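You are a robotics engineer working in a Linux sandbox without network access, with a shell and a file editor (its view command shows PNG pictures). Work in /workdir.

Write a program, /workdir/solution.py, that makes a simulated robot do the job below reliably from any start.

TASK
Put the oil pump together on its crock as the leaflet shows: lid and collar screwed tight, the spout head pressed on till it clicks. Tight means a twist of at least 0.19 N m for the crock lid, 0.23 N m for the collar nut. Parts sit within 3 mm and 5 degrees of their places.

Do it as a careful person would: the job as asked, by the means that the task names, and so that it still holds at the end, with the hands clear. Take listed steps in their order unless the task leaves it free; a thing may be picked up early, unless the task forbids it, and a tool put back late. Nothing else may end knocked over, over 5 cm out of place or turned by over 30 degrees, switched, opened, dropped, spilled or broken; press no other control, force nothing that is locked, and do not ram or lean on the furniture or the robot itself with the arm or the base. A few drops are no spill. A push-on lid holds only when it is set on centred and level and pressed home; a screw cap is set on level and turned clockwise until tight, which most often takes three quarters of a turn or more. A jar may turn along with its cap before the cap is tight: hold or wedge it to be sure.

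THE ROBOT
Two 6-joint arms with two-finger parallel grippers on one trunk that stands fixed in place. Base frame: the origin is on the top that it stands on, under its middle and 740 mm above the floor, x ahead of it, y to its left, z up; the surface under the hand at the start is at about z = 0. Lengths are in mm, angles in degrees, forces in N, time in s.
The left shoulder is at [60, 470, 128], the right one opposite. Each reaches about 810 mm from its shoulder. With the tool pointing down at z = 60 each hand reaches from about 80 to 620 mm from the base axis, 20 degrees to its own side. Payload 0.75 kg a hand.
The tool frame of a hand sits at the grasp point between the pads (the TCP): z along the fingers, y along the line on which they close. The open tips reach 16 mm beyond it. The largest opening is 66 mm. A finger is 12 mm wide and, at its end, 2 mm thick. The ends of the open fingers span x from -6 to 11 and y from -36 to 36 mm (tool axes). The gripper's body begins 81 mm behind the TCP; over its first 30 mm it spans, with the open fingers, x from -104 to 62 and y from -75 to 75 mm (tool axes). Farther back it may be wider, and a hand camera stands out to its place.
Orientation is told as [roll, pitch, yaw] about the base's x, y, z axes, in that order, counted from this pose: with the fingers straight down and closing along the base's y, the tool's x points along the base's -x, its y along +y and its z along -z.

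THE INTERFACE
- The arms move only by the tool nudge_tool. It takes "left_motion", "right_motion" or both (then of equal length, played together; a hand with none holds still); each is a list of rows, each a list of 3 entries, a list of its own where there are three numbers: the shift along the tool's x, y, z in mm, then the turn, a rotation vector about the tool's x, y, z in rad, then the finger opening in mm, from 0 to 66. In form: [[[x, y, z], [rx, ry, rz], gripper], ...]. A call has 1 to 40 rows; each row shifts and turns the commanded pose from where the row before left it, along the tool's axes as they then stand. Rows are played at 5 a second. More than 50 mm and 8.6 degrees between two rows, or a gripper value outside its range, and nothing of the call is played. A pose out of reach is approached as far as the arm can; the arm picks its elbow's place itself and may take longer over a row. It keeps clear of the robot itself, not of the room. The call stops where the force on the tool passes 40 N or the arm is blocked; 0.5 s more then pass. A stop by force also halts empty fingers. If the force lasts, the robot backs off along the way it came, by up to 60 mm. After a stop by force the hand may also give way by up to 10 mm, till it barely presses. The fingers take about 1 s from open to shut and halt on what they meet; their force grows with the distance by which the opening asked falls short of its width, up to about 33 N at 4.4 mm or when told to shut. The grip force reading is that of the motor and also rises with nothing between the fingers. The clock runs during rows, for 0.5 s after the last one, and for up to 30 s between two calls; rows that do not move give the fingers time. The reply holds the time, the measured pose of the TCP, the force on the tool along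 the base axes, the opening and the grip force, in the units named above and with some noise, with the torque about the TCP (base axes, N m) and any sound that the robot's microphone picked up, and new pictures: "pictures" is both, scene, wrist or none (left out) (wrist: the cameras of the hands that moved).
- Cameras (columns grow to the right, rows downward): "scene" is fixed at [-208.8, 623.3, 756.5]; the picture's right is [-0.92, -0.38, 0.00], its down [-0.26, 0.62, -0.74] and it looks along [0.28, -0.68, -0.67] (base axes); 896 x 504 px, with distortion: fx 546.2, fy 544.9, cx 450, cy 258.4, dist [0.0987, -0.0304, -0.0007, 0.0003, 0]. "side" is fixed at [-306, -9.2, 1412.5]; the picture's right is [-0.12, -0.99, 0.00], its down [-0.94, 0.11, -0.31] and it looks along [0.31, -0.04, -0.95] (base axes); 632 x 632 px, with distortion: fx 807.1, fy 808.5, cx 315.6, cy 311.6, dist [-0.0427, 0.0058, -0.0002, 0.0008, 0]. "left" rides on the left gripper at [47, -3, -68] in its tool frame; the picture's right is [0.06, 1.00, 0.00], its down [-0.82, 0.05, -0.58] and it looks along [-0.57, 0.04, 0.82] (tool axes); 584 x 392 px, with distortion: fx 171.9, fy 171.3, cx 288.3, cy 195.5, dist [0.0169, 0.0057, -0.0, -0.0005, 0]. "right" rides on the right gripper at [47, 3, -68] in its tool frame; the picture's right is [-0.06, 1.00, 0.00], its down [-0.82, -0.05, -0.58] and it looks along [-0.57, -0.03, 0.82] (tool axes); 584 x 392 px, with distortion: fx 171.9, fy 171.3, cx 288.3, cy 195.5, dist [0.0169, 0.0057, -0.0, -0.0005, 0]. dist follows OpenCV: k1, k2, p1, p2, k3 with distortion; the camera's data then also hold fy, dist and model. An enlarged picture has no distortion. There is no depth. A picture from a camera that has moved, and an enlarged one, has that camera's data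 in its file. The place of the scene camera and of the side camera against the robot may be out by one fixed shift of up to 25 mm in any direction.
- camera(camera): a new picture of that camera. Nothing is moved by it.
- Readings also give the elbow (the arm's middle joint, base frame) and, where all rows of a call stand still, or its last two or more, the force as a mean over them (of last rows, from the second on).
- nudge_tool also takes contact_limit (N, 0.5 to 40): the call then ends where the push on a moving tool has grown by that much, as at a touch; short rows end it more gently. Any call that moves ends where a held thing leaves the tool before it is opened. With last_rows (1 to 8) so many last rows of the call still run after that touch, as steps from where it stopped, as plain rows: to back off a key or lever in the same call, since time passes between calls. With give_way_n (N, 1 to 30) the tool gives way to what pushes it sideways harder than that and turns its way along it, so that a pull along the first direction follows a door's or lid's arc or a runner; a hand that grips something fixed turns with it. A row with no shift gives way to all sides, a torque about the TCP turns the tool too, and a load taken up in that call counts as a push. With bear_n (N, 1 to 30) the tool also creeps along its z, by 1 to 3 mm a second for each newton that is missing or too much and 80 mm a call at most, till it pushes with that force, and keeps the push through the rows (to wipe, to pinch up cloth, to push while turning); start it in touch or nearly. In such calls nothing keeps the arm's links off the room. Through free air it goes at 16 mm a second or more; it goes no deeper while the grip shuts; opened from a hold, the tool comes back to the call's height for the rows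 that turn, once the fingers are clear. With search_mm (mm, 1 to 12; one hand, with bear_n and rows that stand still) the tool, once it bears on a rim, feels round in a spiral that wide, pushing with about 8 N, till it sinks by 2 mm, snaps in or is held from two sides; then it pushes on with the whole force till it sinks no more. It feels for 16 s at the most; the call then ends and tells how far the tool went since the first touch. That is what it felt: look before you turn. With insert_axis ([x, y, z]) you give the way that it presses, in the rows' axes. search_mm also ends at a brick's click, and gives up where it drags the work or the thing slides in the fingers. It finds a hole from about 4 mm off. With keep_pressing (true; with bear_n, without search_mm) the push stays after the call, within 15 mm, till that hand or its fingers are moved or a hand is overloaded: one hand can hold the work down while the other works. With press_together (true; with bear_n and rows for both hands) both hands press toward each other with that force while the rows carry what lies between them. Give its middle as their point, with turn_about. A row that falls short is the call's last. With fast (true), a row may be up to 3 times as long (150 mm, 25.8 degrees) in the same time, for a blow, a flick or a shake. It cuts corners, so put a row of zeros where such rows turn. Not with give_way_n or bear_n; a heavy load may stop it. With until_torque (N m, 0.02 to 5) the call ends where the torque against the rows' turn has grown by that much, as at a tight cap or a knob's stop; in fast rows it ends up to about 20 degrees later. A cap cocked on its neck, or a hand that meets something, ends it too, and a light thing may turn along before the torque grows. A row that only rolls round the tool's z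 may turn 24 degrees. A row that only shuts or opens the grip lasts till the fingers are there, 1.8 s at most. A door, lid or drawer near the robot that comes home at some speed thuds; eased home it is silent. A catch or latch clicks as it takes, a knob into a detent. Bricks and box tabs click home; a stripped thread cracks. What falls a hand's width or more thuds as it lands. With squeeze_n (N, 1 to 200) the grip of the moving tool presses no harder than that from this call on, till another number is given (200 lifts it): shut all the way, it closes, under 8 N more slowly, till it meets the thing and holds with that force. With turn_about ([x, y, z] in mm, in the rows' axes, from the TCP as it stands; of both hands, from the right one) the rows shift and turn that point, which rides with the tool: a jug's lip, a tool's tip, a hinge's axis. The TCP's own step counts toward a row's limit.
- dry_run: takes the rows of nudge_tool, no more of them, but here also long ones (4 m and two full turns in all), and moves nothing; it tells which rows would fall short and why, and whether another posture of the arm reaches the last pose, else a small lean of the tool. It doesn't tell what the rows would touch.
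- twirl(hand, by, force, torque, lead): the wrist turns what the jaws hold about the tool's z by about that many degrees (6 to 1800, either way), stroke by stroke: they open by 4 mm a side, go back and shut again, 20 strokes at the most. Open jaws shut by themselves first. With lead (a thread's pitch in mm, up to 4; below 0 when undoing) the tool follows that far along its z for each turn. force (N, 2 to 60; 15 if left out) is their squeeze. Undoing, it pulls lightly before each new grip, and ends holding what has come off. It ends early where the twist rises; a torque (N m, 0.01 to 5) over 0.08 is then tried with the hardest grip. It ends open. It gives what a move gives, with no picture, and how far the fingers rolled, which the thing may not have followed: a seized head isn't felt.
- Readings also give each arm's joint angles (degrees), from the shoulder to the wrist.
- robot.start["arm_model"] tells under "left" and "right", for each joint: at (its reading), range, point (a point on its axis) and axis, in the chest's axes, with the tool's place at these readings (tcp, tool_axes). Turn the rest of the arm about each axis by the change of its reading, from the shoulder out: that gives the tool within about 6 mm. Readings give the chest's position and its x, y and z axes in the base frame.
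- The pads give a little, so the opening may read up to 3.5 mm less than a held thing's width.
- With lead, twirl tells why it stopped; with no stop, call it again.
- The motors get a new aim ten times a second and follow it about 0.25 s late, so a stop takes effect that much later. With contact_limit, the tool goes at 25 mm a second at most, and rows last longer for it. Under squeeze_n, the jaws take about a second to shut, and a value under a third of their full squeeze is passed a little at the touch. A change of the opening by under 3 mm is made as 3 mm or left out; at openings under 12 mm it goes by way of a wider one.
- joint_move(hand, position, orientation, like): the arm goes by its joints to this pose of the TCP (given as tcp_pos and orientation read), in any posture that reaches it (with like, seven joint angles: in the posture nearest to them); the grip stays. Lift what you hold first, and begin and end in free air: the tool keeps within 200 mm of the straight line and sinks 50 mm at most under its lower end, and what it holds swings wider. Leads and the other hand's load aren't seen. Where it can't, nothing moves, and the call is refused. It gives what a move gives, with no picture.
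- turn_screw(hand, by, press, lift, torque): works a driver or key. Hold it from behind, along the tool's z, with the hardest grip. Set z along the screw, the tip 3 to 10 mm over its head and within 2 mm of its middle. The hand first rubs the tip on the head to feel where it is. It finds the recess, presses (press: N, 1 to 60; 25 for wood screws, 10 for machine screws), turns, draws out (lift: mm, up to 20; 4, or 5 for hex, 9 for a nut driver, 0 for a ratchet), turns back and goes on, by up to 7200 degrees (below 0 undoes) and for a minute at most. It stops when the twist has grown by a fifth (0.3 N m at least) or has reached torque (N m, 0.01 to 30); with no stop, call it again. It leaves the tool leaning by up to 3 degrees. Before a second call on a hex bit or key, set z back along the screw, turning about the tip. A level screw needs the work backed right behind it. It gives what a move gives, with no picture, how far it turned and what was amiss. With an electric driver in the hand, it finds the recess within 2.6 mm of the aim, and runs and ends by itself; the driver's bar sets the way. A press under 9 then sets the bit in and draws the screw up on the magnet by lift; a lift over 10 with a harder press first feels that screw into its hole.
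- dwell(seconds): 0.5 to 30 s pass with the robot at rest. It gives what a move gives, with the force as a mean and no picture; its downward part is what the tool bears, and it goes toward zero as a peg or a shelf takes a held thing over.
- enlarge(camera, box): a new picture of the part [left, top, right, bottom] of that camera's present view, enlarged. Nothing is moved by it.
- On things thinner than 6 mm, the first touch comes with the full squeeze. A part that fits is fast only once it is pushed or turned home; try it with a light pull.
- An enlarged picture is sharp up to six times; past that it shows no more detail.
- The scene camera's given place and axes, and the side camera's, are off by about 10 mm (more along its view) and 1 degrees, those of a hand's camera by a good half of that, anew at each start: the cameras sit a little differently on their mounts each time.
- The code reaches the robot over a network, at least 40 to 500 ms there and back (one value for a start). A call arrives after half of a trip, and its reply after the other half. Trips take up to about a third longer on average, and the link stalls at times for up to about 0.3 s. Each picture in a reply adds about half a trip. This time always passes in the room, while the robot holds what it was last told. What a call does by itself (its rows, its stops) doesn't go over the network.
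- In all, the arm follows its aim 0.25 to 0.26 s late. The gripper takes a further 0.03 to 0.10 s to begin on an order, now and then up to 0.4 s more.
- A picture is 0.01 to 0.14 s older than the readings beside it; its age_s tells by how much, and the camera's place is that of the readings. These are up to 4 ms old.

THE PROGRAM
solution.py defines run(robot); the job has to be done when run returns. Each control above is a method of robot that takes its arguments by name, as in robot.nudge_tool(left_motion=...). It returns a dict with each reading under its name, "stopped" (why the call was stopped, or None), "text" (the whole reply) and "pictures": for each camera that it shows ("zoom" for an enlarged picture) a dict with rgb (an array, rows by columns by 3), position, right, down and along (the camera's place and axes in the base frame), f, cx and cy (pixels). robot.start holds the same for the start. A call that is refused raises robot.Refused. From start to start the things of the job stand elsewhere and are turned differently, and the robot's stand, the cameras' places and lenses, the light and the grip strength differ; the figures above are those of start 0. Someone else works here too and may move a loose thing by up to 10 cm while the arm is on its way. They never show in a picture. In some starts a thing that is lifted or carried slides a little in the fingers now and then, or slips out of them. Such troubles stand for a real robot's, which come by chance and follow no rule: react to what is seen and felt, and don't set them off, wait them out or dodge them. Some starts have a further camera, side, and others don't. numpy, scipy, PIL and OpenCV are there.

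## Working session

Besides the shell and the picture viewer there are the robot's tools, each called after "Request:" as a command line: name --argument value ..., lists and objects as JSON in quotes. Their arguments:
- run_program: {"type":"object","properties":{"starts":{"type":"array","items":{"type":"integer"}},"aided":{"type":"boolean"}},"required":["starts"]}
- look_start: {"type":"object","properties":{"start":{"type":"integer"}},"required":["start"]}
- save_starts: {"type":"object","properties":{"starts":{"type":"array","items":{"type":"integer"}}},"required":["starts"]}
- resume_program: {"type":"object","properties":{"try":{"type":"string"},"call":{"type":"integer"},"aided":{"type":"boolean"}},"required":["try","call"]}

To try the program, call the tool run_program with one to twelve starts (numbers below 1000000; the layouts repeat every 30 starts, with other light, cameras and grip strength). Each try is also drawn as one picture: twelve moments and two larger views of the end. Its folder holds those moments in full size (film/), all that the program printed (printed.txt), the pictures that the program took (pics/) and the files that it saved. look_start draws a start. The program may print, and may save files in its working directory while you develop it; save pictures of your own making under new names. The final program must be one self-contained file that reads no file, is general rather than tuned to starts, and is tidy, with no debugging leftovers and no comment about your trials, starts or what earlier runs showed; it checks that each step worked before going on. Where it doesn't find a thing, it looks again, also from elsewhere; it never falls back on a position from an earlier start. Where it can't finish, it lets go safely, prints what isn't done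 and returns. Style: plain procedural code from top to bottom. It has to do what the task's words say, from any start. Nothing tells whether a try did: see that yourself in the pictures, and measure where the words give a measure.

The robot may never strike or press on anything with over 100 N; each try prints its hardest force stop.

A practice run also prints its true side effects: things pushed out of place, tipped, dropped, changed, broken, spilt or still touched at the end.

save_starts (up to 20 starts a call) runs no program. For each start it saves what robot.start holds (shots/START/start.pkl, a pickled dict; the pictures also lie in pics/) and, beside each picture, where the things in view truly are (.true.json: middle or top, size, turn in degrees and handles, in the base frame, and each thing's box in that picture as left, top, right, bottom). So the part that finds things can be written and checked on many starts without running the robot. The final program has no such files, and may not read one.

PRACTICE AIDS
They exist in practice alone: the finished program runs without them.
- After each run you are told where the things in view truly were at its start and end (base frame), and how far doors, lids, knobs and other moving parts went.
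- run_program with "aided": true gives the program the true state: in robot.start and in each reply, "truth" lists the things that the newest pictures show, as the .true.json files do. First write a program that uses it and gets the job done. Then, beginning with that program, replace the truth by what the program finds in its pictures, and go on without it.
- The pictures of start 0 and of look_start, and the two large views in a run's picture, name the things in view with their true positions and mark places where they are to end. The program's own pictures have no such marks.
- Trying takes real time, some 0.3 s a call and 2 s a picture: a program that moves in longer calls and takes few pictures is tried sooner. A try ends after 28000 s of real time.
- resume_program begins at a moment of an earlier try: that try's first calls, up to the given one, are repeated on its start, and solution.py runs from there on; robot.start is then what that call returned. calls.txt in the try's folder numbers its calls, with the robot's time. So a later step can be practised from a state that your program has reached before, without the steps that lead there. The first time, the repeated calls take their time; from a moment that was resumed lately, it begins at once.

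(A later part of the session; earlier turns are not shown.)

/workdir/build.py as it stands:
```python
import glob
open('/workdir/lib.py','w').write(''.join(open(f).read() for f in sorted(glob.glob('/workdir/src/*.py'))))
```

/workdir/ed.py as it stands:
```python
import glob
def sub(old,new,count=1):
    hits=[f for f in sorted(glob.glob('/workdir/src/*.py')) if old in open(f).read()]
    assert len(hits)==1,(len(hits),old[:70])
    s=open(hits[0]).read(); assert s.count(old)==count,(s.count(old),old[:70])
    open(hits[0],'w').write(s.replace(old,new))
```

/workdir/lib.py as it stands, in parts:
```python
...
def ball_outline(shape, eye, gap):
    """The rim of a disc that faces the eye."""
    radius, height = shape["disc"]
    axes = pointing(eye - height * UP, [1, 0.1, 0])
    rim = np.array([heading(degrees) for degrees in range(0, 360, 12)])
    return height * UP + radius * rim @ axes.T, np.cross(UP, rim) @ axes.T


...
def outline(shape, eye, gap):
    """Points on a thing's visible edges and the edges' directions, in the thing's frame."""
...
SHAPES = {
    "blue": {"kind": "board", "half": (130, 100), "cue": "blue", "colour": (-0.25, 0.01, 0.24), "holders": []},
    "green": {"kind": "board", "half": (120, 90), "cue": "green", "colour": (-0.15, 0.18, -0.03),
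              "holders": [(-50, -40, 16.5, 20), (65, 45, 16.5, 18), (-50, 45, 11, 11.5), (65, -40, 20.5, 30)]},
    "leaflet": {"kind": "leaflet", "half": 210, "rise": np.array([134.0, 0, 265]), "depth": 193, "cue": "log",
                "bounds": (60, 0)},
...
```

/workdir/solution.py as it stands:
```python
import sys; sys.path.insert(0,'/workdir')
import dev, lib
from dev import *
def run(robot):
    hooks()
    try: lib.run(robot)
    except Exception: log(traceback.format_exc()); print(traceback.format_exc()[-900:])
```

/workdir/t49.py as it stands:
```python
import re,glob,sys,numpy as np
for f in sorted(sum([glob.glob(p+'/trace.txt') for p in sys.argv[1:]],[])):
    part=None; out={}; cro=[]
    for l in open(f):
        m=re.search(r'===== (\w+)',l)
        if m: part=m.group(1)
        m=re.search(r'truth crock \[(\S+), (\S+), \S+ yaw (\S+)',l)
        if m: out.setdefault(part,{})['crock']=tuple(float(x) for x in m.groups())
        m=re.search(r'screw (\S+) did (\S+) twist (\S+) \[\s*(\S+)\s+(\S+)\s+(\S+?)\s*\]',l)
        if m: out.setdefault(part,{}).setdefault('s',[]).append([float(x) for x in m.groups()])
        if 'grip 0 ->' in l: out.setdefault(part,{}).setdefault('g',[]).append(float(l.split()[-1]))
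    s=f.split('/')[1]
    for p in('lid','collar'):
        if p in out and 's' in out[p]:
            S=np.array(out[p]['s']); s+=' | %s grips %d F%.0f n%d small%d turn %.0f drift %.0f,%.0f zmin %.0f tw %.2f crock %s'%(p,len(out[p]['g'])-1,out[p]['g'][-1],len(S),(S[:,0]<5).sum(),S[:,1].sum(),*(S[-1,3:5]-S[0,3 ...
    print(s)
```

View /workdir/v/a.png

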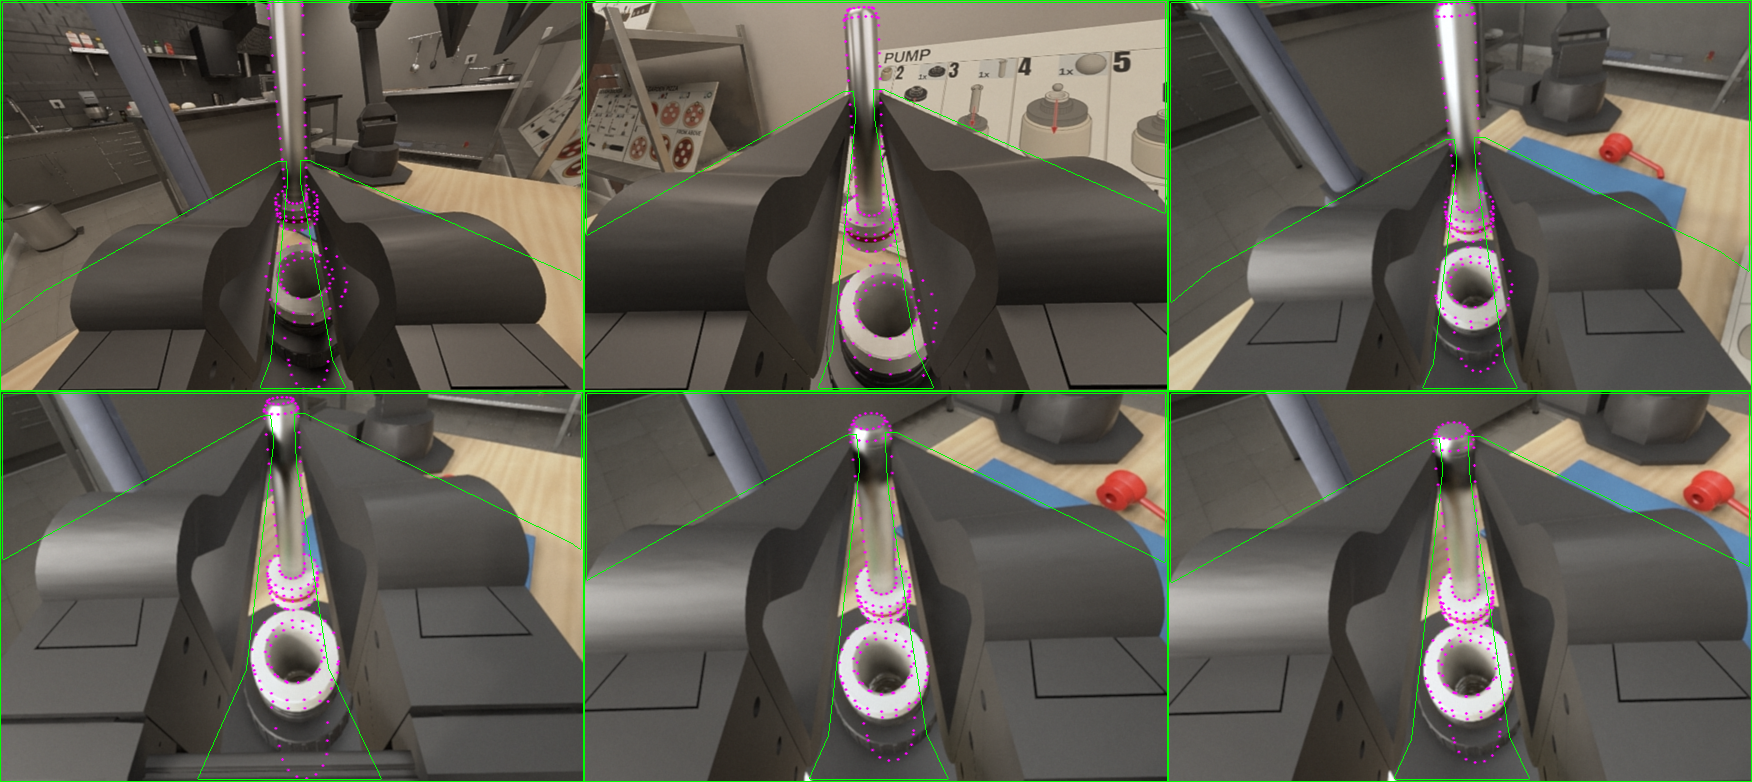

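```bash
cd /workdir && python t49.py 'runs/050_*' 2>&1 | cut -c1-200 | tail -30; grep -h "!!" runs/050_*/trace.txt | cut -d' ' -f2- | sed 's/[0-9.]\+/N/g' | cut -c1-110 | sort | uniq -c | sort -rn | head; for s in 323 331; do grep -B7 -A1 "EXC" runs/050_start$s/trace.txt | grep -v "(fit)\|score\|KEPT" | cut -c1-150; echo; done
```

```text
050_start320 | lid grips 3 F25 n25 small11 turn 716 drift 2,-0 zmin 131 tw 0.35 crock (189.0, -22.0, -93.0) | collar grips 4 F25 n25 small7 turn 912 drift -0,-2 zmin 154 tw 0.36 crock (189.0, -23.0, -
050_start322 | lid grips 3 F32 n23 small9 turn 714 drift 2,-0 zmin 132 tw 0.38 crock (188.0, -21.0, -91.0) | collar grips 4 F32 n28 small9 turn 933 drift 0,-0 zmin 153 tw 0.54 crock (189.0, -22.0, -92
050_start323 | lid grips 3 F33 n23 small9 turn 733 drift 2,-1 zmin 132 tw 0.34 crock (187.0, -21.0, -91.0) | collar grips 4 F33 n21 small3 turn 907 drift 0,-1 zmin 155 tw 0.38 crock (187.0, -22.0, -91
050_start326 | lid grips 3 F26 n20 small6 turn 713 drift 4,-1 zmin 132 tw 0.34 crock (189.0, -22.0, -93.0) | collar grips 5 F26 n23 small5 turn 932 drift 4,-1 zmin 152 tw 0.40 crock (192.0, -24.0, -96
050_start327 | lid grips 3 F33 n21 small7 turn 730 drift 2,-0 zmin 131 tw 0.35 crock (187.0, -21.0, -93.0) | collar grips 4 F33 n22 small4 turn 930 drift 8,-1 zmin 153 tw 0.39 crock (192.0, -24.0, -98
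050_start330 | lid grips 3 F33 n16 small2 turn 727 drift 2,-0 zmin 131 tw 0.35 crock (188.0, -21.0, -92.0) | collar grips 4 F33 n26 small8 turn 937 drift 1,-1 zmin 150 tw 0.43 crock (189.0, -21.0, -92
050_start331 | lid grips 4 F33 n19 small5 turn 724 drift 1,-0 zmin 132 tw 0.40 crock (187.0, -21.0, -91.0) | collar grips 4 F32 n22 small4 turn 904 drift 1,-1 zmin 153 tw 0.45 crock (187.0, -21.0, -91
050_start332 | lid grips 3 F33 n19 small5 turn 712 drift -0,-0 zmin 132 tw 0.36 crock (186.0, -20.0, -91.0) | collar grips 3 F33 n23 small5 turn 911 drift 1,0 zmin 154 tw 0.36 crock (187.0, -21.0, -92
050_start333 | lid grips 3 F29 n19 small5 turn 714 drift -0,0 zmin 132 tw 0.38 crock (187.0, -20.0, -90.0) | collar grips 4 F29 n22 small4 turn 907 drift -1,-1 zmin 153 tw 0.40 crock (188.0, -21.0, -9
050_start334 | lid grips 3 F32 n18 small4 turn 727 drift 3,0 zmin 131 tw 0.38 crock (189.0, -21.0, -92.0) | collar grips 5 F32 n26 small7 turn 947 drift 8,-0 zmin 152 tw 0.44 crock (195.0, -23.0, -100
050_start335 | lid grips 3 F29 n23 small9 turn 735 drift 0,-1 zmin 131 tw 0.47 crock (137.0, -20.0, -91.0) | collar grips 4 F29 n22 small4 turn 926 drift -2,-0 zmin 151 tw 0.47 crock (137.0, -20.0, -9
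050_start336 | lid grips 3 F32 n21 small7 turn 731 drift -0,1 zmin 131 tw 0.35 crock (187.0, -20.0, -90.0) | collar grips 4 F32 n26 small8 turn 922 drift -2,-2 zmin 151 tw 0.39 crock (187.0, -20.0, -9
     25    !! stopped in row N (left hand): the torque grew by the amount asked; the commanded pose is now the measure
     12    !! None heard: snap
     11    !! None heard: thud
      5    !! stopped in row N (right hand): the held thing left the tool; the commanded pose is now the measured one 
      1    !! stopped in row N (left hand): the held thing left the tool; the commanded pose is now the measured one s
[165]   settle 1 [  2.   -1.5 -15.7] -> [ 0.1  0.4 -0.1  0.7 -0.5 -5.8]
[171]   glide True 162->130 now 129.4 lag [-0.3 -0.6  0.7 -0.   0.3 -0.1] lat 0.6 Fz [5, 5, 5, 4, 5, 5]
[174]   glide True 130->122 now 122.1 lag [-0.5 -0.   0.5] lat 0.8 Fz [3, 5, 5]
[174]   settle 0 [-0.   0.3 -0.5] -> [-0.   0.   0.2 -0.   0.3 -0.5]
[175]   grip 0 -> 38.2 19.3
[179]   glide True 121->145 now 145.7 lag [ 1.2  1.2 -0.9 -0.7] lat 2.6 Fz [-7, -5, -6, -6]
[180]    !! stopped in row 19 (right hand): the held thing left the tool; the commanded pose is now the measured one heard: thud | stopped in row 19 (
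[180]   EXC Mishap('the barrel slipped out of the fingers')
[180]   truth barrel [301.0, -129.0, 18.0] yaw 35.0 tilt 88 [-10.0, 46.0] {}
--
[197]   settle 2 [  0.3  -1.4 -18.5] -> [ 0.   0.5  0.1  0.   0.2 -4. ]
[203]   glide True 63->34 now 33.6 lag [-1.3  0.2  0.3 -0.3 -0.3 -0.2] lat 2.3 Fz [4, 3, 3, 1, 3, 2]
[206]   glide True 34->27 now 27.7 lag [-0.1  0.1  0.7] lat 2.5 Fz [2, 4, 9]
[209]   settle 3 [-0.7 -1.  -0.7] -> [ 0.1 -0.2 -0.1 -0.8 -0.8 -0.8]
[210]   grip 0 -> 38.2 19.7
[214]   glide True 26->50 now 51.1 lag [ 6.   1.4 -0.2 -1.5] lat 2.0 Fz [-8, -8, -9, -7]
[215]    !! stopped in row 6 (right hand): the held thing left the tool; the commanded pose is now the measured one stopped in row 6 (right hand): the
[215]   EXC Mishap('the barrel slipped out of the fingers')
[215]   truth barrel [313.0, -130.0, 18.0] yaw 13.0 tilt 88 [-12.0, 48.0] {}

[44]   settle 2 [ -1.3   0.1 -18.6] -> [ 0.1 -0.2  0.3  0.4 -0.2 -1.9]
[50]   glide True 90->58 now 58.5 lag [-0.7  0.1  1.  -0.3  0.3  0.2] lat 1.5 Fz [5, 5, 5, 5, 4, 5]
[53]   glide True 58->50 now 50.1 lag [ 0.7 -0.1 -0.2] lat 0.6 Fz [4, 5, 6]
[53]   settle 0 [ 0.6 -0.1  0.2] -> [ 0.1 -0.4  0.2  0.6 -0.1  0.2]
[54]   grip 0 -> 51.9 32.2
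[58]   glide True 49->73 now 73.9 lag [ 2.3 -0.4  1.2 -1. ] lat 2.5 Fz [-8, -8, -8, -8]
[59]    !! stopped in row 4 (left hand): the held thing left the tool; the commanded pose is now the measured one stopped in row 4 (left hand): the he
[59]   EXC Mishap('the lid slipped out of the fingers')
[59]   truth lid [226.0, 220.0, 31.0] yaw -99.0 tilt 0 [8.0, 54.0] {}
--
[340]   fit barrel [-0.   0.  -0.  -0.5 -0.6  0.2] 0.77 at [193.5 -23.5  31.2]
[354]   settle 14 [  4.1  12.  -15.8] -> [ 2.4 -0.7  0.1 -0.5  0.2 -2.1]
[355]   fit spring [-0.4  0.8  0.   0.   0.1 -2.7] 0.62 at [189.7 -32.5 172.9]
[355]   fit barrel [-0.   0.  -0.   0.9  1.7 -0.4] 0.93 at [192.5 -25.2  30.8]
[355]   EXC Mishap('the spring does not keep still in the fingers')
[355]   truth spring [185.0, -25.0, 184.0] yaw 85.0 tilt 8 [156.0, 212.0] {}
```

```bash
cd /workdir && sed -n '/===== spring/,/===== rod/p' runs/050_start331/trace.txt | grep -v "(fit)\|score\|KEPT" | cut -c1-170 | head -70
```

```text
[300] ===== spring
[302]   coil 0.33 [ 165.3 -162.6   19.5] tilt 90 yaw -115
[302]   fit spring [ 0.  -0.  -0.   0.7  1.4 -0. ] 0.88 at [ 161.1 -172.8    8.2]
[303] plan spring right price 6.6 straight depth 8 lean 0 tilt 0 44 47 [ 71.7   1.6 122.6   1.7  55.1  -1.6] 2.6s
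[305]   coil 0.56 [ 164.5 -163.    19.5] tilt 90 yaw -110
[305]   fit spring [ 0.  -0.  -0.  -0.3  0.5 -0. ] 0.89 at [ 160.7 -172.2    7.9]
[307]   settle 2 [  1.3  -0.9 -19.3] -> [ 0.  -0.2 -0.2  0.2 -0.6 -1.3]
[313]   glide True 100->68 now 67.3 lag [ 0.1  0.   0.5 -0.8  0.6 -0.6] lat 0.8 Fz [4, 5, 5, 5, 4, 4]
[316]   glide True 68->60 now 60.4 lag [ 0.1 -0.5  0.5] lat 1.1 Fz [3, 2, 2]
[317]   settle 1 [ 1.1 -0.1 -0.5] -> [ 0.  -0.2 -0.  -1.  -0.2  0.2]
[318]   grip 0 -> 22.2 17.3
[322]   glide True 60->84 now 83.0 lag [ 2.9 -0.6 -0.5  0.6] lat 1.4 Fz [-7, -7, -7, -7]
[324]   settle 1 [-0.1 -0.3 20.8] -> [-0.3 -0.   0.3 -0.2 -0.   2.7]
[325]   fit spring [ -1.7  -2.3  -0.   -0.    0.3 -16.2] 0.68 at [202.6  -0.1 151.8]
[325]   fit crock+lid+barrel [ 0.  -0.   0.   0.  -0.9  0.6] 0.81 at [193.2 -24.4  30.9]
[325]   fit barrel [-0.   0.  -0.   0.2  0.2 -0.2] 0.71 at [193.  -24.6  30.7]
[330]   settle 5 [ 9.7 24.3 -5.9] -> [-0.3  0.1  0.1  0.7 -0.5  1.1]
[331]   fit spring [ -0.5   2.8   0.    0.   -0.5 -15.8] 0.68 at [192.  -28.4 159.5]
[331]   fit barrel [-0.   0.  -0.   0.3 -0.2  0.3] 0.85 at [192.7 -24.4  31. ]
[336]   settle 5 [-0.4 -4.3  1.3] -> [-0.9  0.2 -0.   0.3 -0.5  0.5]
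[337]   fit spring [-1.4  1.2  0.  -0.   0.7 -9.1] 0.59 at [192.7 -23.5 165.2]
[337]   fit spring [-0.   0.8  0.  -0.  -0.2 -1.6] 0.68 at [192.6 -23.3 172.7]
[337]   fit barrel [-0.   0.  -0.  -0.3 -0.2 -0.1] 0.79 at [193.  -24.2  31. ]
[339]   settle 2 [-0.1  0.5 14.7] -> [ 0.1 -0.3  0.   0.6  0.3 -0. ]
[340]   fit spring [ 1.1  3.2 -0.  -0.  -0.7  0.3] 0.58 at [192.7 -25.1 160. ]
[340]   fit spring [-0.5 -0.2 -0.  -0.   0.1 -9.6] 0.73 at [194.3 -22.5 143.1]
[340]   fit spring [  0.4   6.7   0.    0.   -0.1 -10.2] 0.75 at [197.7 -11.1 142.5]
[340]   fit barrel [-0.   0.  -0.  -0.5 -0.6  0.2] 0.77 at [193.5 -23.5  31.2]
[354]   settle 14 [  4.1  12.  -15.8] -> [ 2.4 -0.7  0.1 -0.5  0.2 -2.1]
[355]   fit spring [-0.4  0.8  0.   0.   0.1 -2.7] 0.62 at [189.7 -32.5 172.9]
[355]   fit barrel [-0.   0.  -0.   0.9  1.7 -0.4] 0.93 at [192.5 -25.2  30.8]
[355]   EXC Mishap('the spring does not keep still in the fingers')
[355]   truth spring [185.0, -25.0, 184.0] yaw 85.0 tilt 8 [156.0, 212.0] {}
[355]   truth crock [187.0, -21.0, 54.0] yaw -91.0 tilt 0 [0.0, 108.0] {}
[360]   glide True 225->255 now 251.4 lag [ 0.8 -0.5  0.9  1.6  3.9] lat 0.9 Fz [0, -9, -9, -9, -9]
[361]    !! stopped in row 14 (right hand): the held thing left the tool; the commanded pose is now the measured one stopped in row 14 (right hand): the held thing left t
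[362]   grip 16.0 -> 16.1 0.1
[363]   lift_off 35 from 111.4 by 29.2
[363] ===== spring
[365]   coil 0.33 [ 164.1 -161.5   19.5] tilt 90 yaw -111
[365]   fit spring [ 0.  -0.  -0.  -1.4 -9.3 -0. ] 0.51 at [ 157.5 -183.    56.9]
[365]   fit spring [ 0.  -0.   0.   1.7  2.  -0. ] 0.64 at [ 160.6 -171.7    8. ]
[366]   coil 0.38 [ 163.4 -162.3   19.5] tilt 90 yaw -107
[366]   fit spring [ 0.  -0.  -0.   0.1  0.  -0. ] 0.88 at [ 160.7 -171.7    8. ]
[367] plan spring right price 6.7 straight depth 8 lean 0 tilt 0 44 47 [ 71.6   1.7 122.5   1.7  55.1  28.3] 2.6s
[369]   coil 0.52 [ 168.6 -165.2   19.5] tilt 90 yaw -140
[369]   fit spring [ 0.  -0.  -0.   0.5  0.6 -0. ] 0.90 at [ 160.9 -171.     7.8]
[371]   settle 2 [ -0.9   1.8 -24.3] -> [ 0.1  0.2  0.2 -0.3 -0.9 -2.7]
[377]   glide True 100->68 now 69.1 lag [-1.   0.4  1.  -1.6 -0.   1.3] lat 1.0 Fz [5, 3, 5, 4, 3, 5]
[380]   glide True 68->60 now 59.1 lag [-0.4  0.2 -0.7] lat 1.7 Fz [4, 4, 3]
[381]   settle 1 [ 0.6 -0.8  0.7] -> [-0.2  0.1 -0.   0.4  0.6  0.9]
[382]   grip 0 -> 22.2 19.6
[386]   glide True 59->83 now 82.9 lag [ 2.7  0.4 -0.3  0.4] lat 1.6 Fz [-8, -8, -7, -7]
[390]   settle 3 [ 0.4  0.  21.4] -> [-0.5  0.5  0.2 -0.3  0.2 -2.4]
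[391]   fit spring [-1.5 -2.2 -0.  -0.   0.2 -0.5] 0.78 at [202.4  -1.  163.1]
[391]   fit crock+lid+barrel [ 0.  -0.  -0.   0.  -0.5  0.3] 0.75 at [193.3 -24.9  31.3]
[391]   fit barrel [-0.   0.   0.   0.1  0.3 -0.4] 0.69 at [193.2 -25.2  30.9]
[397]   settle 6 [20.1 16.4  5.2] -> [-0.5  0.6 -0.   0.2  0.1  0.9]
[398]   fit spring [-0.9 -0.8 -0.  -0.   0.2 -0.5] 0.77 at [192.4 -25.8 158.8]
[398]   fit barrel [-0.   0.  -0.   0.4 -0.3  0.1] 0.77 at [192.8 -24.9  30.9]
[401]   settle 3 [-0.7 -0.8  0.9] -> [ 0.1  0.   0.1  0.4 -0.  -0.3]
[407]   glide True 158->143 now 143.0 lag [ 0.5  1.2  0.6  0.6 -2.8  0.1] lat 1.0 Fz [4, 0, 3, 4, 4, 3]
[412]   glide True 143->119 now 121.7 lag [0.6 1.3 1.7 1.  2.4] lat 0.5 Fz [3, 1, 4, 3, 4]
[413]   grip 47 -> 47.3 0.1
[418]   glide True 173->203 now 203.8 lag [-0.2  4.1  2.1  0.  -0.7] lat 1.5 Fz [-4, -3, -5, -6, -5]
[420]   fit crock+lid+barrel [ 0.  -0.   0.  -0.1  1.6  1.1] 0.75 at [192.6 -23.3  29.7]
[422]   settle 1 [  3.3  -1.8 -13.8] -> [ 0.1 -0.   0.2  0.7 -0.5  2. ]
[423]   fit barrel [-0.   0.   0.  -0.4  2.1  0.7] 0.87 at [193.  -25.4  30.4]
[423]   bore spring 3.26
[423]   on_stack spring True [0. 0. 0. 0. 0. 0.]
```

```bash
cd /workdir && python build.py && cp lib.py solution.py && cp lib.py final_051.py && python - <<'EOF'
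import ast,re,builtins
s=open('/workdir/solution.py').read(); t=ast.parse(s)
top=set()
for n in t.body:
    if isinstance(n,(ast.FunctionDef,ast.ClassDef)): top.add(n.name)
    elif isinstance(n,ast.Assign): top|={x.id for tg in n.targets for x in ast.walk(tg) if isinstance(x,ast.Name)}
    elif isinstance(n,(ast.Import,ast.ImportFrom)): top|={a.asname or a.name for a in n.names}
loads=[x.id for x in ast.walk(t) if isinstance(x,ast.Name) and isinstance(x.ctx,ast.Load)]
print('unused top',top-set(loads))
for f in t.body:
    if isinstance(f,ast.FunctionDef):
        st={x.id for x in ast.walk(f) if isinstance(x,ast.Name) and isinstance(x.ctx,ast.Store)}|{x.arg for x in ast.walk(f) if isinstance(x,ast.arg)}|{x.name for x in ast.walk(f) if isinstance(x,(ast.FunctionDef,ast.ExceptHandler)) and x is not f}
        ld={x.id for x in ast.walk(f) if isinstance(x,ast.Name) and isinstance(x.ctx,ast.Load)}
        if st-ld-{'_'}: print('unused',f.name,st-ld-{'_'})
        if ld-st-top-set(dir(builtins)): print('UNDEFINED',f.name,ld-st-top-set(dir(builtins)))
print(re.findall(r'.*(?:open\(|truth|pickle|workdir|sleep|trial).*',s)); print(max(map(len,s.split('\n'))),len(s.split('\n')))
print([l for l in s.split('\n') if 'print(' in l])
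EOF
grep -n -B1 -A3 "FINGER_IN_VIEW =" solution.py; sed -n '/^def rows_through/,/^def load_pose/p' solution.py
```

```text
unused top {'run'}
unused ball_outline {'gap'}
unused candidates {'score'}
[]
128 1915
['        print(f"The {name} caught on its way in; aiming again.")', '            print(f"Mishap: {mishap}.")', '    print("Not done: " + ", ".join(to_do) + "." if to_do else "The pump is put together.")']
485-# What a finger hides from the hand's camera: its inner face recedes toward the carrier that it sits on.
486:FINGER_IN_VIEW = np.vstack([FINGER[:4], FINGER[6:], FINGER[4:6] + [0, 3.8, 0], [2, 0, -3],
487-                            [(x, y, -75) for x in (-14, 15) for y in (12, 50)]])
488-SHAPES = {
489-    "blue": {"kind": "board", "half": (130, 100), "cue": "blue", "colour": (-0.25, 0.01, 0.24), "holders": []},
def rows_through(arm, goals, pace=35, swing=8):
    """Rows along straight lines through these true poses, turning the way that the joints allow."""
    rows, joints, here = [], arm["joints"], arm["read"]
    for goal in goals:
        final = reading_for(arm, goal)
        line = np.linspace(here[:3, 3], arm_points(arm, final)[2][:3, 3], 25)
        path = np.array([joints] + [allowed_joints(arm, *at) for at in zip(line, np.linspace(joints, final, 25))][1:])
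        poses = [arm_points(arm, angles)[2] for angles in path]
        steps = np.array([step_of(inverse(a) @ b) for a, b in zip(poses, poses[1:])]).reshape(-1, 2, 3)
        progress = np.r_[0, np.cumsum((np.linalg.norm(steps, axis=2) / [swing, pace]).max(1))]
        for mark in np.linspace(0, progress[-1], int(progress[-1]) + 2)[1:]:
            pose = arm_points(arm, [np.interp(mark, progress, angles) for angles in path.T])[2]
            rows.append(row(inverse(here) @ pose, arm["grip"]))
            here = pose
        arm["lag"] = np.clip(arm["lag"] + path[-1] - joints, -FRICTION, FRICTION)
        joints = path[-1]
    return rows


def load_pose(arm):
```

```bash
cd /workdir && python - <<'EOF'
from ed import sub
sub('def ball_outline(shape, eye, gap):','def ball_outline(shape, eye):')
sub('return ball_outline(shape, eye, gap)','return ball_outline(shape, eye)')
sub('''# What a finger hides from the hand's camera: its inner face recedes toward the carrier that it sits on.''','''# What a finger hides from the hand's camera: its inner face recedes toward the carrier that it sits on.''')
EOF
python build.py && cp lib.py solution.py && cp lib.py final_051.py && python -c "
import solution as s, numpy as np
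print(s.outline(s.SHAPES['ball'],np.array([10,0,200.]),1)[0].shape)"
```

```text
(30, 3)
```

Request:
run_program --starts '[337,338,339,340,341,342,343,344,345,346,347,348]' --aided false

```text
start 337: the program ran to its end; ended at 897 s after 624 calls; force stops 0; side effects: none; picture: runs/051_start337/film.png
truly, at the start (base frame, mm): pump barrel middle [16.0, -235.0, 60.0], turned -55.0 degrees; valve ball middle [274.0, -203.0, 17.0], turned 100.0 degrees; pump spring middle [115.0, -166.0, 34.0], turned 117.0 degrees; piston rod middle [117.0, -290.0, 56.0], turned -90.0 degrees; crock lid middle [227.0, 220.0, 31.0], turned -90.0 degrees; collar nut middle [266.0, 129.0, 19.0], turned 86.0 degrees; spout head middle [98.0, 245.0, 25.0], turned 25.0 degrees; oil pump leaflet middle [439.0, -56.0, 133.0], turned -98.0 degrees; stoneware crock middle [187.0, -20.0, 54.0], turned -90.0 degrees; blue drying board middle [167.0, 220.0, 4.0], turned -90.0 degrees; green drying board middle [167.0, -250.0, 15.0], turned -90.0 degrees
truly, at the end (base frame, mm): pump barrel middle [187.0, -21.0, 88.0], turned 176.0 degrees; valve ball middle [187.0, -21.0, 40.0], turned 27.0 degrees; pump spring middle [187.0, -21.0, 78.0], turned 103.0 degrees; piston rod middle [187.0, -21.0, 152.0], turned -151.0 degrees; crock lid middle [187.0, -21.0, 117.0], turned -36.0 degrees; collar nut middle [187.0, -21.0, 142.0], turned 4.0 degrees; spout head middle [157.0, -21.0, 202.0], turned -89.0 degrees; green drying board middle [166.0, -250.0, 15.0], turned -90.0 degrees; blue drying board middle [167.0, 220.0, 4.0], turned -90.0 degrees; stoneware crock middle [187.0, -21.0, 54.0], turned -91.0 degrees; oil pump leaflet middle [439.0, -56.0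, 133.0], turned -98.0 degrees; napkin middle [362.0, -571.0, 16.0], its own corners [[403.0, -603.0, 1.0], [351.0, -662.0, 16.0], [258.0, -541.0, 1.0], [460.0, -445.0, 1.0]], 34% lying open
Mishap: the spout is no longer where it was.
The pump is put together.

start 338: the program ran to its end; ended at 965 s after 597 calls; force stops 0; side effects: none; picture: runs/051_start338/film.png
truly, at the start (base frame, mm): pump barrel middle [41.0, -262.0, 68.0], turned -77.0 degrees; valve ball middle [295.0, -167.0, 9.0], turned 56.0 degrees; pump spring middle [63.0, -170.0, 34.0], turned 14.0 degrees; piston rod middle [102.0, -279.0, 56.0], turned -76.0 degrees; crock lid middle [71.0, 154.0, 31.0], turned 17.0 degrees; collar nut middle [218.0, 97.0, 11.0], turned 64.0 degrees; spout head middle [108.0, 321.0, 25.0], turned -126.0 degrees; oil pump leaflet middle [423.0, -46.0, 133.0], turned -90.0 degrees; stoneware crock middle [187.0, -20.0, 54.0], turned -90.0 degrees; green drying board middle [141.0, -228.0, 15.0], turned -76.0 degrees; blue drying board middle [121.0, 217.0, 4.0], turned -81.0 degrees
truly, at the end (base frame, mm): pump barrel middle [194.0, -24.0, 88.0], turned -11.0 degrees; valve ball middle [194.0, -24.0, 40.0], turned 23.0 degrees; pump spring middle [194.0, -24.0, 78.0], turned -5.0 degrees; piston rod middle [194.0, -24.0, 152.0], turned -136.0 degrees; crock lid middle [194.0, -24.0, 117.0], turned 97.0 degrees; collar nut middle [194.0, -24.0, 142.0], turned -145.0 degrees; spout head middle [164.0, -24.0, 202.0], turned -90.0 degrees; green drying board middle [141.0, -228.0, 15.0], turned -76.0 degrees; blue drying board middle [121.0, 217.0, 4.0], turned -81.0 degrees; napkin middle [362.0, -571.0, 16.0], its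 own corners [[402.0, -603.0, 1.0], [350.0, -662.0, 16.0], [258.0, -541.0, 1.0], [460.0, -445.0, 1.0]], 34% lying open; stoneware crock middle [194.0, -24.0, 54.0], turned -99.0 degrees; oil pump leaflet middle [423.0, -46.0, 133.0], turned -90.0 degrees
The pump is put together.

start 339: the program ran to its end; ended at 945 s after 608 calls; force stops 0; side effects: none; picture: runs/051_start339/film.png
truly, at the start (base frame, mm): pump barrel middle [255.0, -213.0, 68.0], turned 39.0 degrees; valve ball middle [145.0, -172.0, 17.0], turned -61.0 degrees; pump spring middle [16.0, -203.0, 11.0], turned 98.0 degrees; piston rod middle [137.0, -302.0, 56.0], turned -77.0 degrees; crock lid middle [224.0, 198.0, 31.0], turned 125.0 degrees; collar nut middle [108.0, 164.0, 19.0], turned 77.0 degrees; spout head middle [18.0, 287.0, 17.0], turned -26.0 degrees; oil pump leaflet middle [443.0, -24.0, 133.0], turned -92.0 degrees; stoneware crock middle [187.0, -20.0, 54.0], turned -90.0 degrees; blue drying board middle [167.0, 220.0, 4.0], turned -90.0 degrees; green drying board middle [177.0, -252.0, 15.0], turned -77.0 degrees
truly, at the end (base frame, mm): pump barrel middle [189.0, -23.0, 88.0], turned 146.0 degrees; valve ball middle [189.0, -23.0, 40.0], turned -102.0 degrees; pump spring middle [189.0, -22.0, 78.0], turned 116.0 degrees; piston rod middle [189.0, -22.0, 152.0], turned -20.0 degrees; crock lid middle [189.0, -22.0, 117.0], turned 23.0 degrees; collar nut middle [189.0, -22.0, 142.0], turned 152.0 degrees; spout head middle [159.0, -21.0, 202.0], turned -91.0 degrees; green drying board middle [177.0, -252.0, 15.0], turned -77.0 degrees; blue drying board middle [167.0, 220.0, 4.0], turned -90.0 degrees; stoneware crock middle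 [189.0, -22.0, 54.0], turned -93.0 degrees; napkin middle [362.0, -571.0, 16.0], its own corners [[402.0, -603.0, 1.0], [350.0, -662.0, 16.0], [258.0, -541.0, 1.0], [460.0, -445.0, 1.0]], 34% lying open; oil pump leaflet middle [443.0, -24.0, 133.0], turned -92.0 degrees
Mishap: the lid is no longer where it was.
The pump is put together.

start 340: the program ran to its end; ended at 899 s after 569 calls; force stops 0; side effects: none; picture: runs/051_start340/film.png
truly, at the start (base frame, mm): pump barrel middle [72.0, -252.0, 68.0], turned 87.0 degrees; valve ball middle [64.0, -151.0, 9.0], turned -53.0 degrees; pump spring middle [134.0, -184.0, 34.0], turned 83.0 degrees; piston rod middle [116.0, -304.0, 56.0], turned -90.0 degrees; crock lid middle [227.0, 219.0, 31.0], turned -93.0 degrees; collar nut middle [127.0, 114.0, 17.0], turned -99.0 degrees; spout head middle [76.0, 257.0, 25.0], turned -59.0 degrees; oil pump leaflet middle [439.0, 37.0, 133.0], turned -86.0 degrees; stoneware crock middle [187.0, -20.0, 54.0], turned -90.0 degrees; blue drying board middle [167.0, 222.0, 4.0], turned -93.0 degrees; green drying board middle [166.0, -264.0, 15.0], turned -90.0 degrees
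truly, at the end (base frame, mm): pump barrel middle [189.0, -22.0, 88.0], turned 162.0 degrees; valve ball middle [189.0, -22.0, 40.0], turned -70.0 degrees; pump spring middle [189.0, -22.0, 78.0], turned 66.0 degrees; piston rod middle [189.0, -21.0, 152.0], turned -35.0 degrees; crock lid middle [188.0, -22.0, 117.0], turned -40.0 degrees; collar nut middle [188.0, -22.0, 142.0], turned -28.0 degrees; spout head middle [159.0, -21.0, 201.0], turned -91.0 degrees; green drying board middle [166.0, -264.0, 15.0], turned -90.0 degrees; blue drying board middle [167.0, 222.0, 4.0], turned -93.0 degrees; stoneware crock middle [188.0, -22.0, 54.0], turned -92.0 degrees; napkin middle [362.0, -571.0, 16.0], its own corners [[403.0, -603.0, 1.0], [351.0, -662.0, 16.0], [258.0, -541.0, 1.0], [460.0, -445.0, 1.0]], 34% lying open; oil pump leaflet middle [439.0, 37.0, 133.0], turned -86.0 degrees
The pump is put together.

start 341: the program ran to its end; ended at 921 s after 582 calls; force stops 0; side effects: none; picture: runs/051_start341/film.png
truly, at the start (base frame, mm): pump barrel middle [191.0, -258.0, 68.0], turned -168.0 degrees; valve ball middle [266.0, -203.0, 17.0], turned 84.0 degrees; pump spring middle [141.0, -202.0, 34.0], turned -82.0 degrees; piston rod middle [103.0, -294.0, 56.0], turned -89.0 degrees; crock lid middle [236.0, 152.0, 31.0], turned -20.0 degrees; collar nut middle [58.0, 136.0, 19.0], turned 64.0 degrees; spout head middle [182.0, 288.0, 25.0], turned -155.0 degrees; oil pump leaflet middle [436.0, 68.0, 133.0], turned -88.0 degrees; stoneware crock middle [187.0, -20.0, 54.0], turned -90.0 degrees; blue drying board middle [169.0, 215.0, 4.0], turned -86.0 degrees; green drying board middle [152.0, -253.0, 15.0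], turned -89.0 degrees
truly, at the end (base frame, mm): pump barrel middle [187.0, -23.0, 88.0], turned -57.0 degrees; valve ball middle [187.0, -23.0, 40.0], turned 109.0 degrees; pump spring middle [187.0, -24.0, 78.0], turned -91.0 degrees; piston rod middle [187.0, -23.0, 152.0], turned -31.0 degrees; crock lid middle [188.0, -22.0, 117.0], turned -105.0 degrees; collar nut middle [188.0, -22.0, 142.0], turned 136.0 degrees; spout head middle [157.0, -22.0, 202.0], turned -92.0 degrees; green drying board middle [152.0, -253.0, 15.0], turned -89.0 degrees; blue drying board middle [169.0, 215.0, 4.0], turned -86.0 degrees; oil pump leaflet middle [436.0, 68.0, 133.0], turned -88.0 degrees; stoneware crock middle [188.0, -22.0, 54.0], turned -91.0 degrees; napkin middle [362.0, -571.0, 16.0], its own corners [[402.0, -603.0, 1.0], [350.0, -662.0, 16.0], [258.0, -541.0, 1.0], [460.0, -445.0, 1.0]], 34% lying open
The pump is put together.

start 342: the program ran to its end; ended at 893 s after 639 calls; force stops 0; side effects: none; picture: runs/051_start342/film.png
truly, at the start (base frame, mm): pump barrel middle [-17.0, -329.0, 15.0], turned -85.0 degrees; valve ball middle [80.0, -188.0, 17.0], turned 11.0 degrees; pump spring middle [232.0, -205.0, 34.0], turned -90.0 degrees; piston rod middle [117.0, -290.0, 56.0], turned -90.0 degrees; crock lid middle [224.0, 127.0, 31.0], turned 113.0 degrees; collar nut middle [101.0, 199.0, 19.0], turned 105.0 degrees; spout head middle [195.0, 300.0, 25.0], turned 151.0 degrees; oil pump leaflet middle [435.0, 63.0, 133.0], turned -84.0 degrees; stoneware crock middle [187.0, -20.0, 54.0], turned -90.0 degrees; green drying board middle [167.0, -250.0, 15.0], turned -90.0 degrees; blue drying board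 middle [167.0, 220.0, 4.0], turned -90.0 degrees
truly, at the end (base frame, mm): pump barrel middle [198.0, -25.0, 88.0], turned 96.0 degrees; valve ball middle [198.0, -25.0, 40.0], turned -15.0 degrees; pump spring middle [197.0, -25.0, 78.0], turned -84.0 degrees; piston rod middle [199.0, -25.0, 152.0], turned -43.0 degrees; crock lid middle [199.0, -25.0, 117.0], turned 167.0 degrees; collar nut middle [199.0, -25.0, 142.0], turned 61.0 degrees; spout head middle [169.0, -24.0, 202.0], turned -92.0 degrees; green drying board middle [164.0, -251.0, 15.0], turned -90.0 degrees; blue drying board middle [167.0, 220.0, 4.0], turned -90.0 degrees; oil pump leaflet middle [435.0, 63.0, 133.0], turned -84.0 degrees; stoneware crock middle [199.0, -25.0, 54.0], turned -102.0 degrees; napkin middle [362.0, -571.0, 16.0], its own corners [[402.0, -603.0, 1.0], [350.0, -662.0, 16.0], [258.0, -541.0, 1.0], [460.0, -445.0, 1.0]], 34% lying open
The pump is put together.

start 343: the program ran to its end; ended at 913 s after 613 calls; force stops 0; side effects: none; picture: runs/051_start343/film.png
truly, at the start (base frame, mm): pump barrel middle [15.0, -246.0, 60.0], turned 82.0 degrees; valve ball middle [98.0, -168.0, 17.0], turned -136.0 degrees; pump spring middle [249.0, -182.0, 34.0], turned -36.0 degrees; piston rod middle [117.0, -290.0, 56.0], turned -90.0 degrees; crock lid middle [227.0, 220.0, 31.0], turned -90.0 degrees; collar nut middle [268.0, 108.0, 17.0], turned -64.0 degrees; spout head middle [127.0, 320.0, 25.0], turned -93.0 degrees; oil pump leaflet middle [422.0, 4.0, 133.0], turned -88.0 degrees; stoneware crock middle [187.0, -20.0, 54.0], turned -90.0 degrees; blue drying board middle [167.0, 220.0, 4.0], turned -90.0 degrees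; green drying board middle [167.0, -250.0, 15.0], turned -90.0 degrees
truly, at the end (base frame, mm): pump barrel middle [188.0, -24.0, 88.0], turned -51.0 degrees; valve ball middle [188.0, -24.0, 40.0], turned -177.0 degrees; pump spring middle [189.0, -24.0, 78.0], turned -16.0 degrees; piston rod middle [189.0, -24.0, 152.0], turned -151.0 degrees; crock lid middle [189.0, -23.0, 117.0], turned -44.0 degrees; collar nut middle [189.0, -23.0, 142.0], turned 92.0 degrees; spout head middle [159.0, -23.0, 201.0], turned -92.0 degrees; green drying board middle [167.0, -253.0, 15.0], turned -90.0 degrees; blue drying board middle [167.0, 220.0, 4.0], turned -90.0 degrees; stoneware crock middle [189.0, -23.0, 54.0], turned -94.0 degrees; napkin middle [362.0, -571.0, 16.0], its own corners [[403.0, -603.0, 1.0], [351.0, -662.0, 16.0], [258.0, -541.0, 1.0], [460.0, -445.0, 1.0]], 34% lying open; oil pump leaflet middle [422.0, 4.0, 133.0], turned -88.0 degrees
The pump is put together.

start 344: the program ran to its end; ended at 900 s after 573 calls; force stops 0; side effects: none; picture: runs/051_start344/film.png
truly, at the start (base frame, mm): pump barrel middle [273.0, -375.0, 60.0], turned 162.0 degrees; valve ball middle [78.0, -164.0, 17.0], turned -100.0 degrees; pump spring middle [325.0, -202.0, 12.0], turned -95.0 degrees; piston rod middle [117.0, -290.0, 56.0], turned -90.0 degrees; crock lid middle [178.0, 126.0, 31.0], turned 7.0 degrees; collar nut middle [41.0, 167.0, 19.0], turned -179.0 degrees; spout head middle [57.0, 284.0, 25.0], turned 106.0 degrees; oil pump leaflet middle [445.0, -79.0, 133.0], turned -85.0 degrees; stoneware crock middle [187.0, -20.0, 54.0], turned -90.0 degrees; green drying board middle [167.0, -250.0,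 15.0], turned -90.0 degrees; blue drying board middle [145.0, 203.0, 4.0], turned -97.0 degrees; napkin middle [362.0, -571.0, 16.0], its own corners [[403.0, -603.0, 1.0], [351.0, -662.0, 16.0], [258.0, -541.0, 1.0], [460.0, -445.0, 1.0]], 34% lying open
truly, at the end (base frame, mm): pump barrel middle [189.0, -22.0, 88.0], turned 106.0 degrees; valve ball middle [189.0, -22.0, 40.0], turned 122.0 degrees; pump spring middle [188.0, -22.0, 78.0], turned 166.0 degrees; piston rod middle [189.0, -22.0, 152.0], turned -157.0 degrees; crock lid middle [188.0, -22.0, 117.0], turned 82.0 degrees; collar nut middle [188.0, -22.0, 142.0], turned 113.0 degrees; spout head middle [159.0, -21.0, 201.0], turned -91.0 degrees; green drying board middle [170.0, -252.0, 15.0], turned -90.0 degrees; blue drying board middle [145.0, 203.0, 4.0], turned -97.0 degrees; oil pump leaflet middle [445.0, -79.0, 133.0], turned -85.0 degrees; stoneware crock middle [188.0, -22.0, 54.0], turned -92.0 degrees; napkin middle [362.0, -571.0, 16.0], its own corners [[403.0, -603.0, 1.0], [351.0, -662.0, 16.0], [258.0, -541.0, 1.0], [460.0, -445.0, 1.0]], 34% lying open
The pump is put together.

start 345: the program ran to its end; ended at 839 s after 568 calls; force stops 0; side effects: none; picture: runs/051_start345/film.png
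truly, at the start (base frame, mm): pump barrel middle [270.0, -368.0, 60.0], turned -165.0 degrees; valve ball middle [74.0, -178.0, 17.0], turned -29.0 degrees; pump spring middle [232.0, -205.0, 34.0], turned -90.0 degrees; piston rod middle [117.0, -290.0, 56.0], turned -90.0 degrees; crock lid middle [213.0, 167.0, 31.0], turned 19.0 degrees; collar nut middle [32.0, 178.0, 17.0], turned -153.0 degrees; spout head middle [2.0, 305.0, 15.0], turned -131.0 degrees; oil pump leaflet middle [439.0, -17.0, 133.0], turned -95.0 degrees; stoneware crock middle [187.0, -20.0, 54.0], turned -90.0 degrees; green drying board middle [167.0, -250.0, 15.0], turned -90.0 degrees; blue drying board middle [169.0, 221.0, 4.0], turned -86.0 degrees
truly, at the end (base frame, mm): pump barrel middle [189.0, -23.0, 88.0], turned 162.0 degrees; valve ball middle [189.0, -23.0, 40.0], turned -27.0 degrees; pump spring middle [188.0, -22.0, 78.0], turned -88.0 degrees; piston rod middle [189.0, -22.0, 152.0], turned -53.0 degrees; crock lid middle [189.0, -22.0, 117.0], turned -70.0 degrees; collar nut middle [189.0, -22.0, 142.0], turned -14.0 degrees; spout head middle [159.0, -22.0, 201.0], turned -90.0 degrees; green drying board middle [165.0, -253.0, 15.0], turned -90.0 degrees; blue drying board middle [169.0, 221.0, 4.0], turned -86.0 degrees; stoneware crock middle [189.0, -22.0, 54.0], turned -92.0 degrees; napkin middle [362.0, -571.0, 16.0], its own corners [[403.0, -603.0, 1.0], [351.0, -662.0, 16.0], [258.0, -541.0, 1.0], [460.0, -445.0, 1.0]], 34% lying open; oil pump leaflet middle [439.0, -17.0, 133.0], turned -95.0 degrees
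The pump is put together.

start 346: the program ran to its end; ended at 860 s after 588 calls; force stops 0; side effects: none; picture: runs/051_start346/film.png
truly, at the start (base frame, mm): pump barrel middle [29.0, -265.0, 60.0], turned -122.0 degrees; valve ball middle [83.0, -194.0, 17.0], turned -30.0 degrees; pump spring middle [232.0, -205.0, 34.0], turned -90.0 degrees; piston rod middle [117.0, -290.0, 56.0], turned -90.0 degrees; crock lid middle [224.0, 181.0, 31.0], turned -147.0 degrees; collar nut middle [28.0, 219.0, 17.0], turned -100.0 degrees; spout head middle [245.0, 348.0, 18.0], turned 144.0 degrees; oil pump leaflet middle [430.0, 46.0, 133.0], turned -86.0 degrees; stoneware crock middle [187.0, -20.0, 54.0], turned -90.0 degrees; green drying board middle [167.0, -250.0, 15.0], turned -90.0 degrees; blue drying board middle [167.0, 220.0, 4.0], turned -90.0 degrees
truly, at the end (base frame, mm): pump barrel middle [188.0, -22.0, 88.0], turned 121.0 degrees; valve ball middle [188.0, -22.0, 40.0], turned -65.0 degrees; pump spring middle [187.0, -22.0, 78.0], turned -88.0 degrees; piston rod middle [188.0, -22.0, 152.0], turned -141.0 degrees; crock lid middle [188.0, -22.0, 117.0], turned -97.0 degrees; collar nut middle [188.0, -22.0, 142.0], turned -98.0 degrees; spout head middle [158.0, -22.0, 202.0], turned -90.0 degrees; green drying board middle [166.0, -251.0, 15.0], turned -90.0 degrees; blue drying board middle [167.0, 220.0, 4.0], turned -90.0 degrees; stoneware crock middle [188.0, -22.0, 54.0], turned -91.0 degrees; napkin middle [362.0, -571.0, 16.0], its own corners [[402.0, -603.0, 1.0], [350.0, -662.0, 16.0], [258.0, -541.0, 1.0], [460.0, -445.0, 1.0]], 34% lying open; oil pump leaflet middle [430.0, 46.0, 133.0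], turned -86.0 degrees
The pump is put together.

start 347: the program ran to its end; ended at 955 s after 601 calls; force stops 0; side effects: none; picture: runs/051_start347/film.png
truly, at the start (base frame, mm): pump barrel middle [260.0, -430.0, 18.0], turned -1.0 degrees; valve ball middle [60.0, -173.0, 17.0], turned 156.0 degrees; pump spring middle [309.0, -131.0, 11.0], turned 151.0 degrees; piston rod middle [117.0, -290.0, 56.0], turned -90.0 degrees; crock lid middle [254.0, 156.0, 31.0], turned -171.0 degrees; collar nut middle [138.0, 148.0, 19.0], turned 59.0 degrees; spout head middle [224.0, 298.0, 25.0], turned -161.0 degrees; oil pump leaflet middle [434.0, -17.0, 133.0], turned -91.0 degrees; stoneware crock middle [187.0, -20.0, 54.0], turned -90.0 degrees; green drying board middle [167.0, -250.0, 15.0], turned -90.0 degrees; blue drying board middle [167.0, 220.0, 4.0], turned -90.0 degrees
truly, at the end (base frame, mm): pump barrel middle [192.0, -24.0, 88.0], turned 53.0 degrees; valve ball middle [192.0, -24.0, 40.0], turned 123.0 degrees; pump spring middle [193.0, -24.0, 78.0], turned 133.0 degrees; piston rod middle [192.0, -23.0, 152.0], turned -136.0 degrees; crock lid middle [192.0, -23.0, 117.0], turned 86.0 degrees; collar nut middle [192.0, -23.0, 142.0], turned 118.0 degrees; spout head middle [162.0, -23.0, 201.0], turned -91.0 degrees; green drying board middle [167.0, -250.0, 15.0], turned -90.0 degrees; blue drying board middle [167.0, 220.0, 4.0], turned -90.0 degrees; stoneware crock middle [192.0, -23.0, 54.0], turned -96.0 degrees; napkin middle [362.0, -571.0, 16.0], its own corners [[402.0, -603.0, 1.0], [350.0, -662.0, 16.0], [257.0, -541.0, 1.0], [460.0, -445.0, 1.0]], 34% lying open; oil pump leaflet middle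 [434.0, -17.0, 133.0], turned -91.0 degrees
The pump is put together.

start 348: the program ran to its end; ended at 883 s after 582 calls; force stops 0; side effects: none; picture: runs/051_start348/film.png
truly, at the start (base frame, mm): pump barrel middle [83.0, -306.0, 68.0], turned -156.0 degrees; valve ball middle [46.0, -153.0, 9.0], turned -114.0 degrees; pump spring middle [183.0, -203.0, 34.0], turned 114.0 degrees; piston rod middle [134.0, -297.0, 56.0], turned -87.0 degrees; crock lid middle [227.0, 220.0, 31.0], turned -90.0 degrees; collar nut middle [39.0, 167.0, 19.0], turned -107.0 degrees; spout head middle [231.0, 314.0, 25.0], turned -85.0 degrees; oil pump leaflet middle [441.0, -30.0, 133.0], turned -90.0 degrees; stoneware crock middle [187.0, -20.0, 54.0], turned -90.0 degrees; green drying board middle [181.0, -254.0, 15.0], turned -87.0 degrees; blue drying board middle [167.0, 220.0, 4.0], turned -90.0 degrees
truly, at the end (base frame, mm): pump barrel middle [189.0, -24.0, 88.0], turned -72.0 degrees; valve ball middle [189.0, -24.0, 40.0], turned -136.0 degrees; pump spring middle [189.0, -24.0, 78.0], turned 111.0 degrees; piston rod middle [189.0, -24.0, 152.0], turned -129.0 degrees; crock lid middle [189.0, -24.0, 117.0], turned 176.0 degrees; collar nut middle [189.0, -24.0, 142.0], turned -166.0 degrees; spout head middle [159.0, -24.0, 201.0], turned -91.0 degrees; green drying board middle [181.0, -254.0, 15.0], turned -86.0 degrees; blue drying board middle [167.0, 220.0, 4.0], turned -90.0 degrees; stoneware crock middle [189.0, -24.0, 54.0], turned -95.0 degrees; napkin middle [362.0, -571.0, 16.0], its own corners [[402.0, -603.0, 1.0], [350.0, -662.0, 16.0], [258.0, -541.0, 1.0], [460.0, -445.0, 1.0]], 34% lying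 open; oil pump leaflet middle [441.0, -30.0, 133.0], turned -90.0 degrees
The pump is put together.
```

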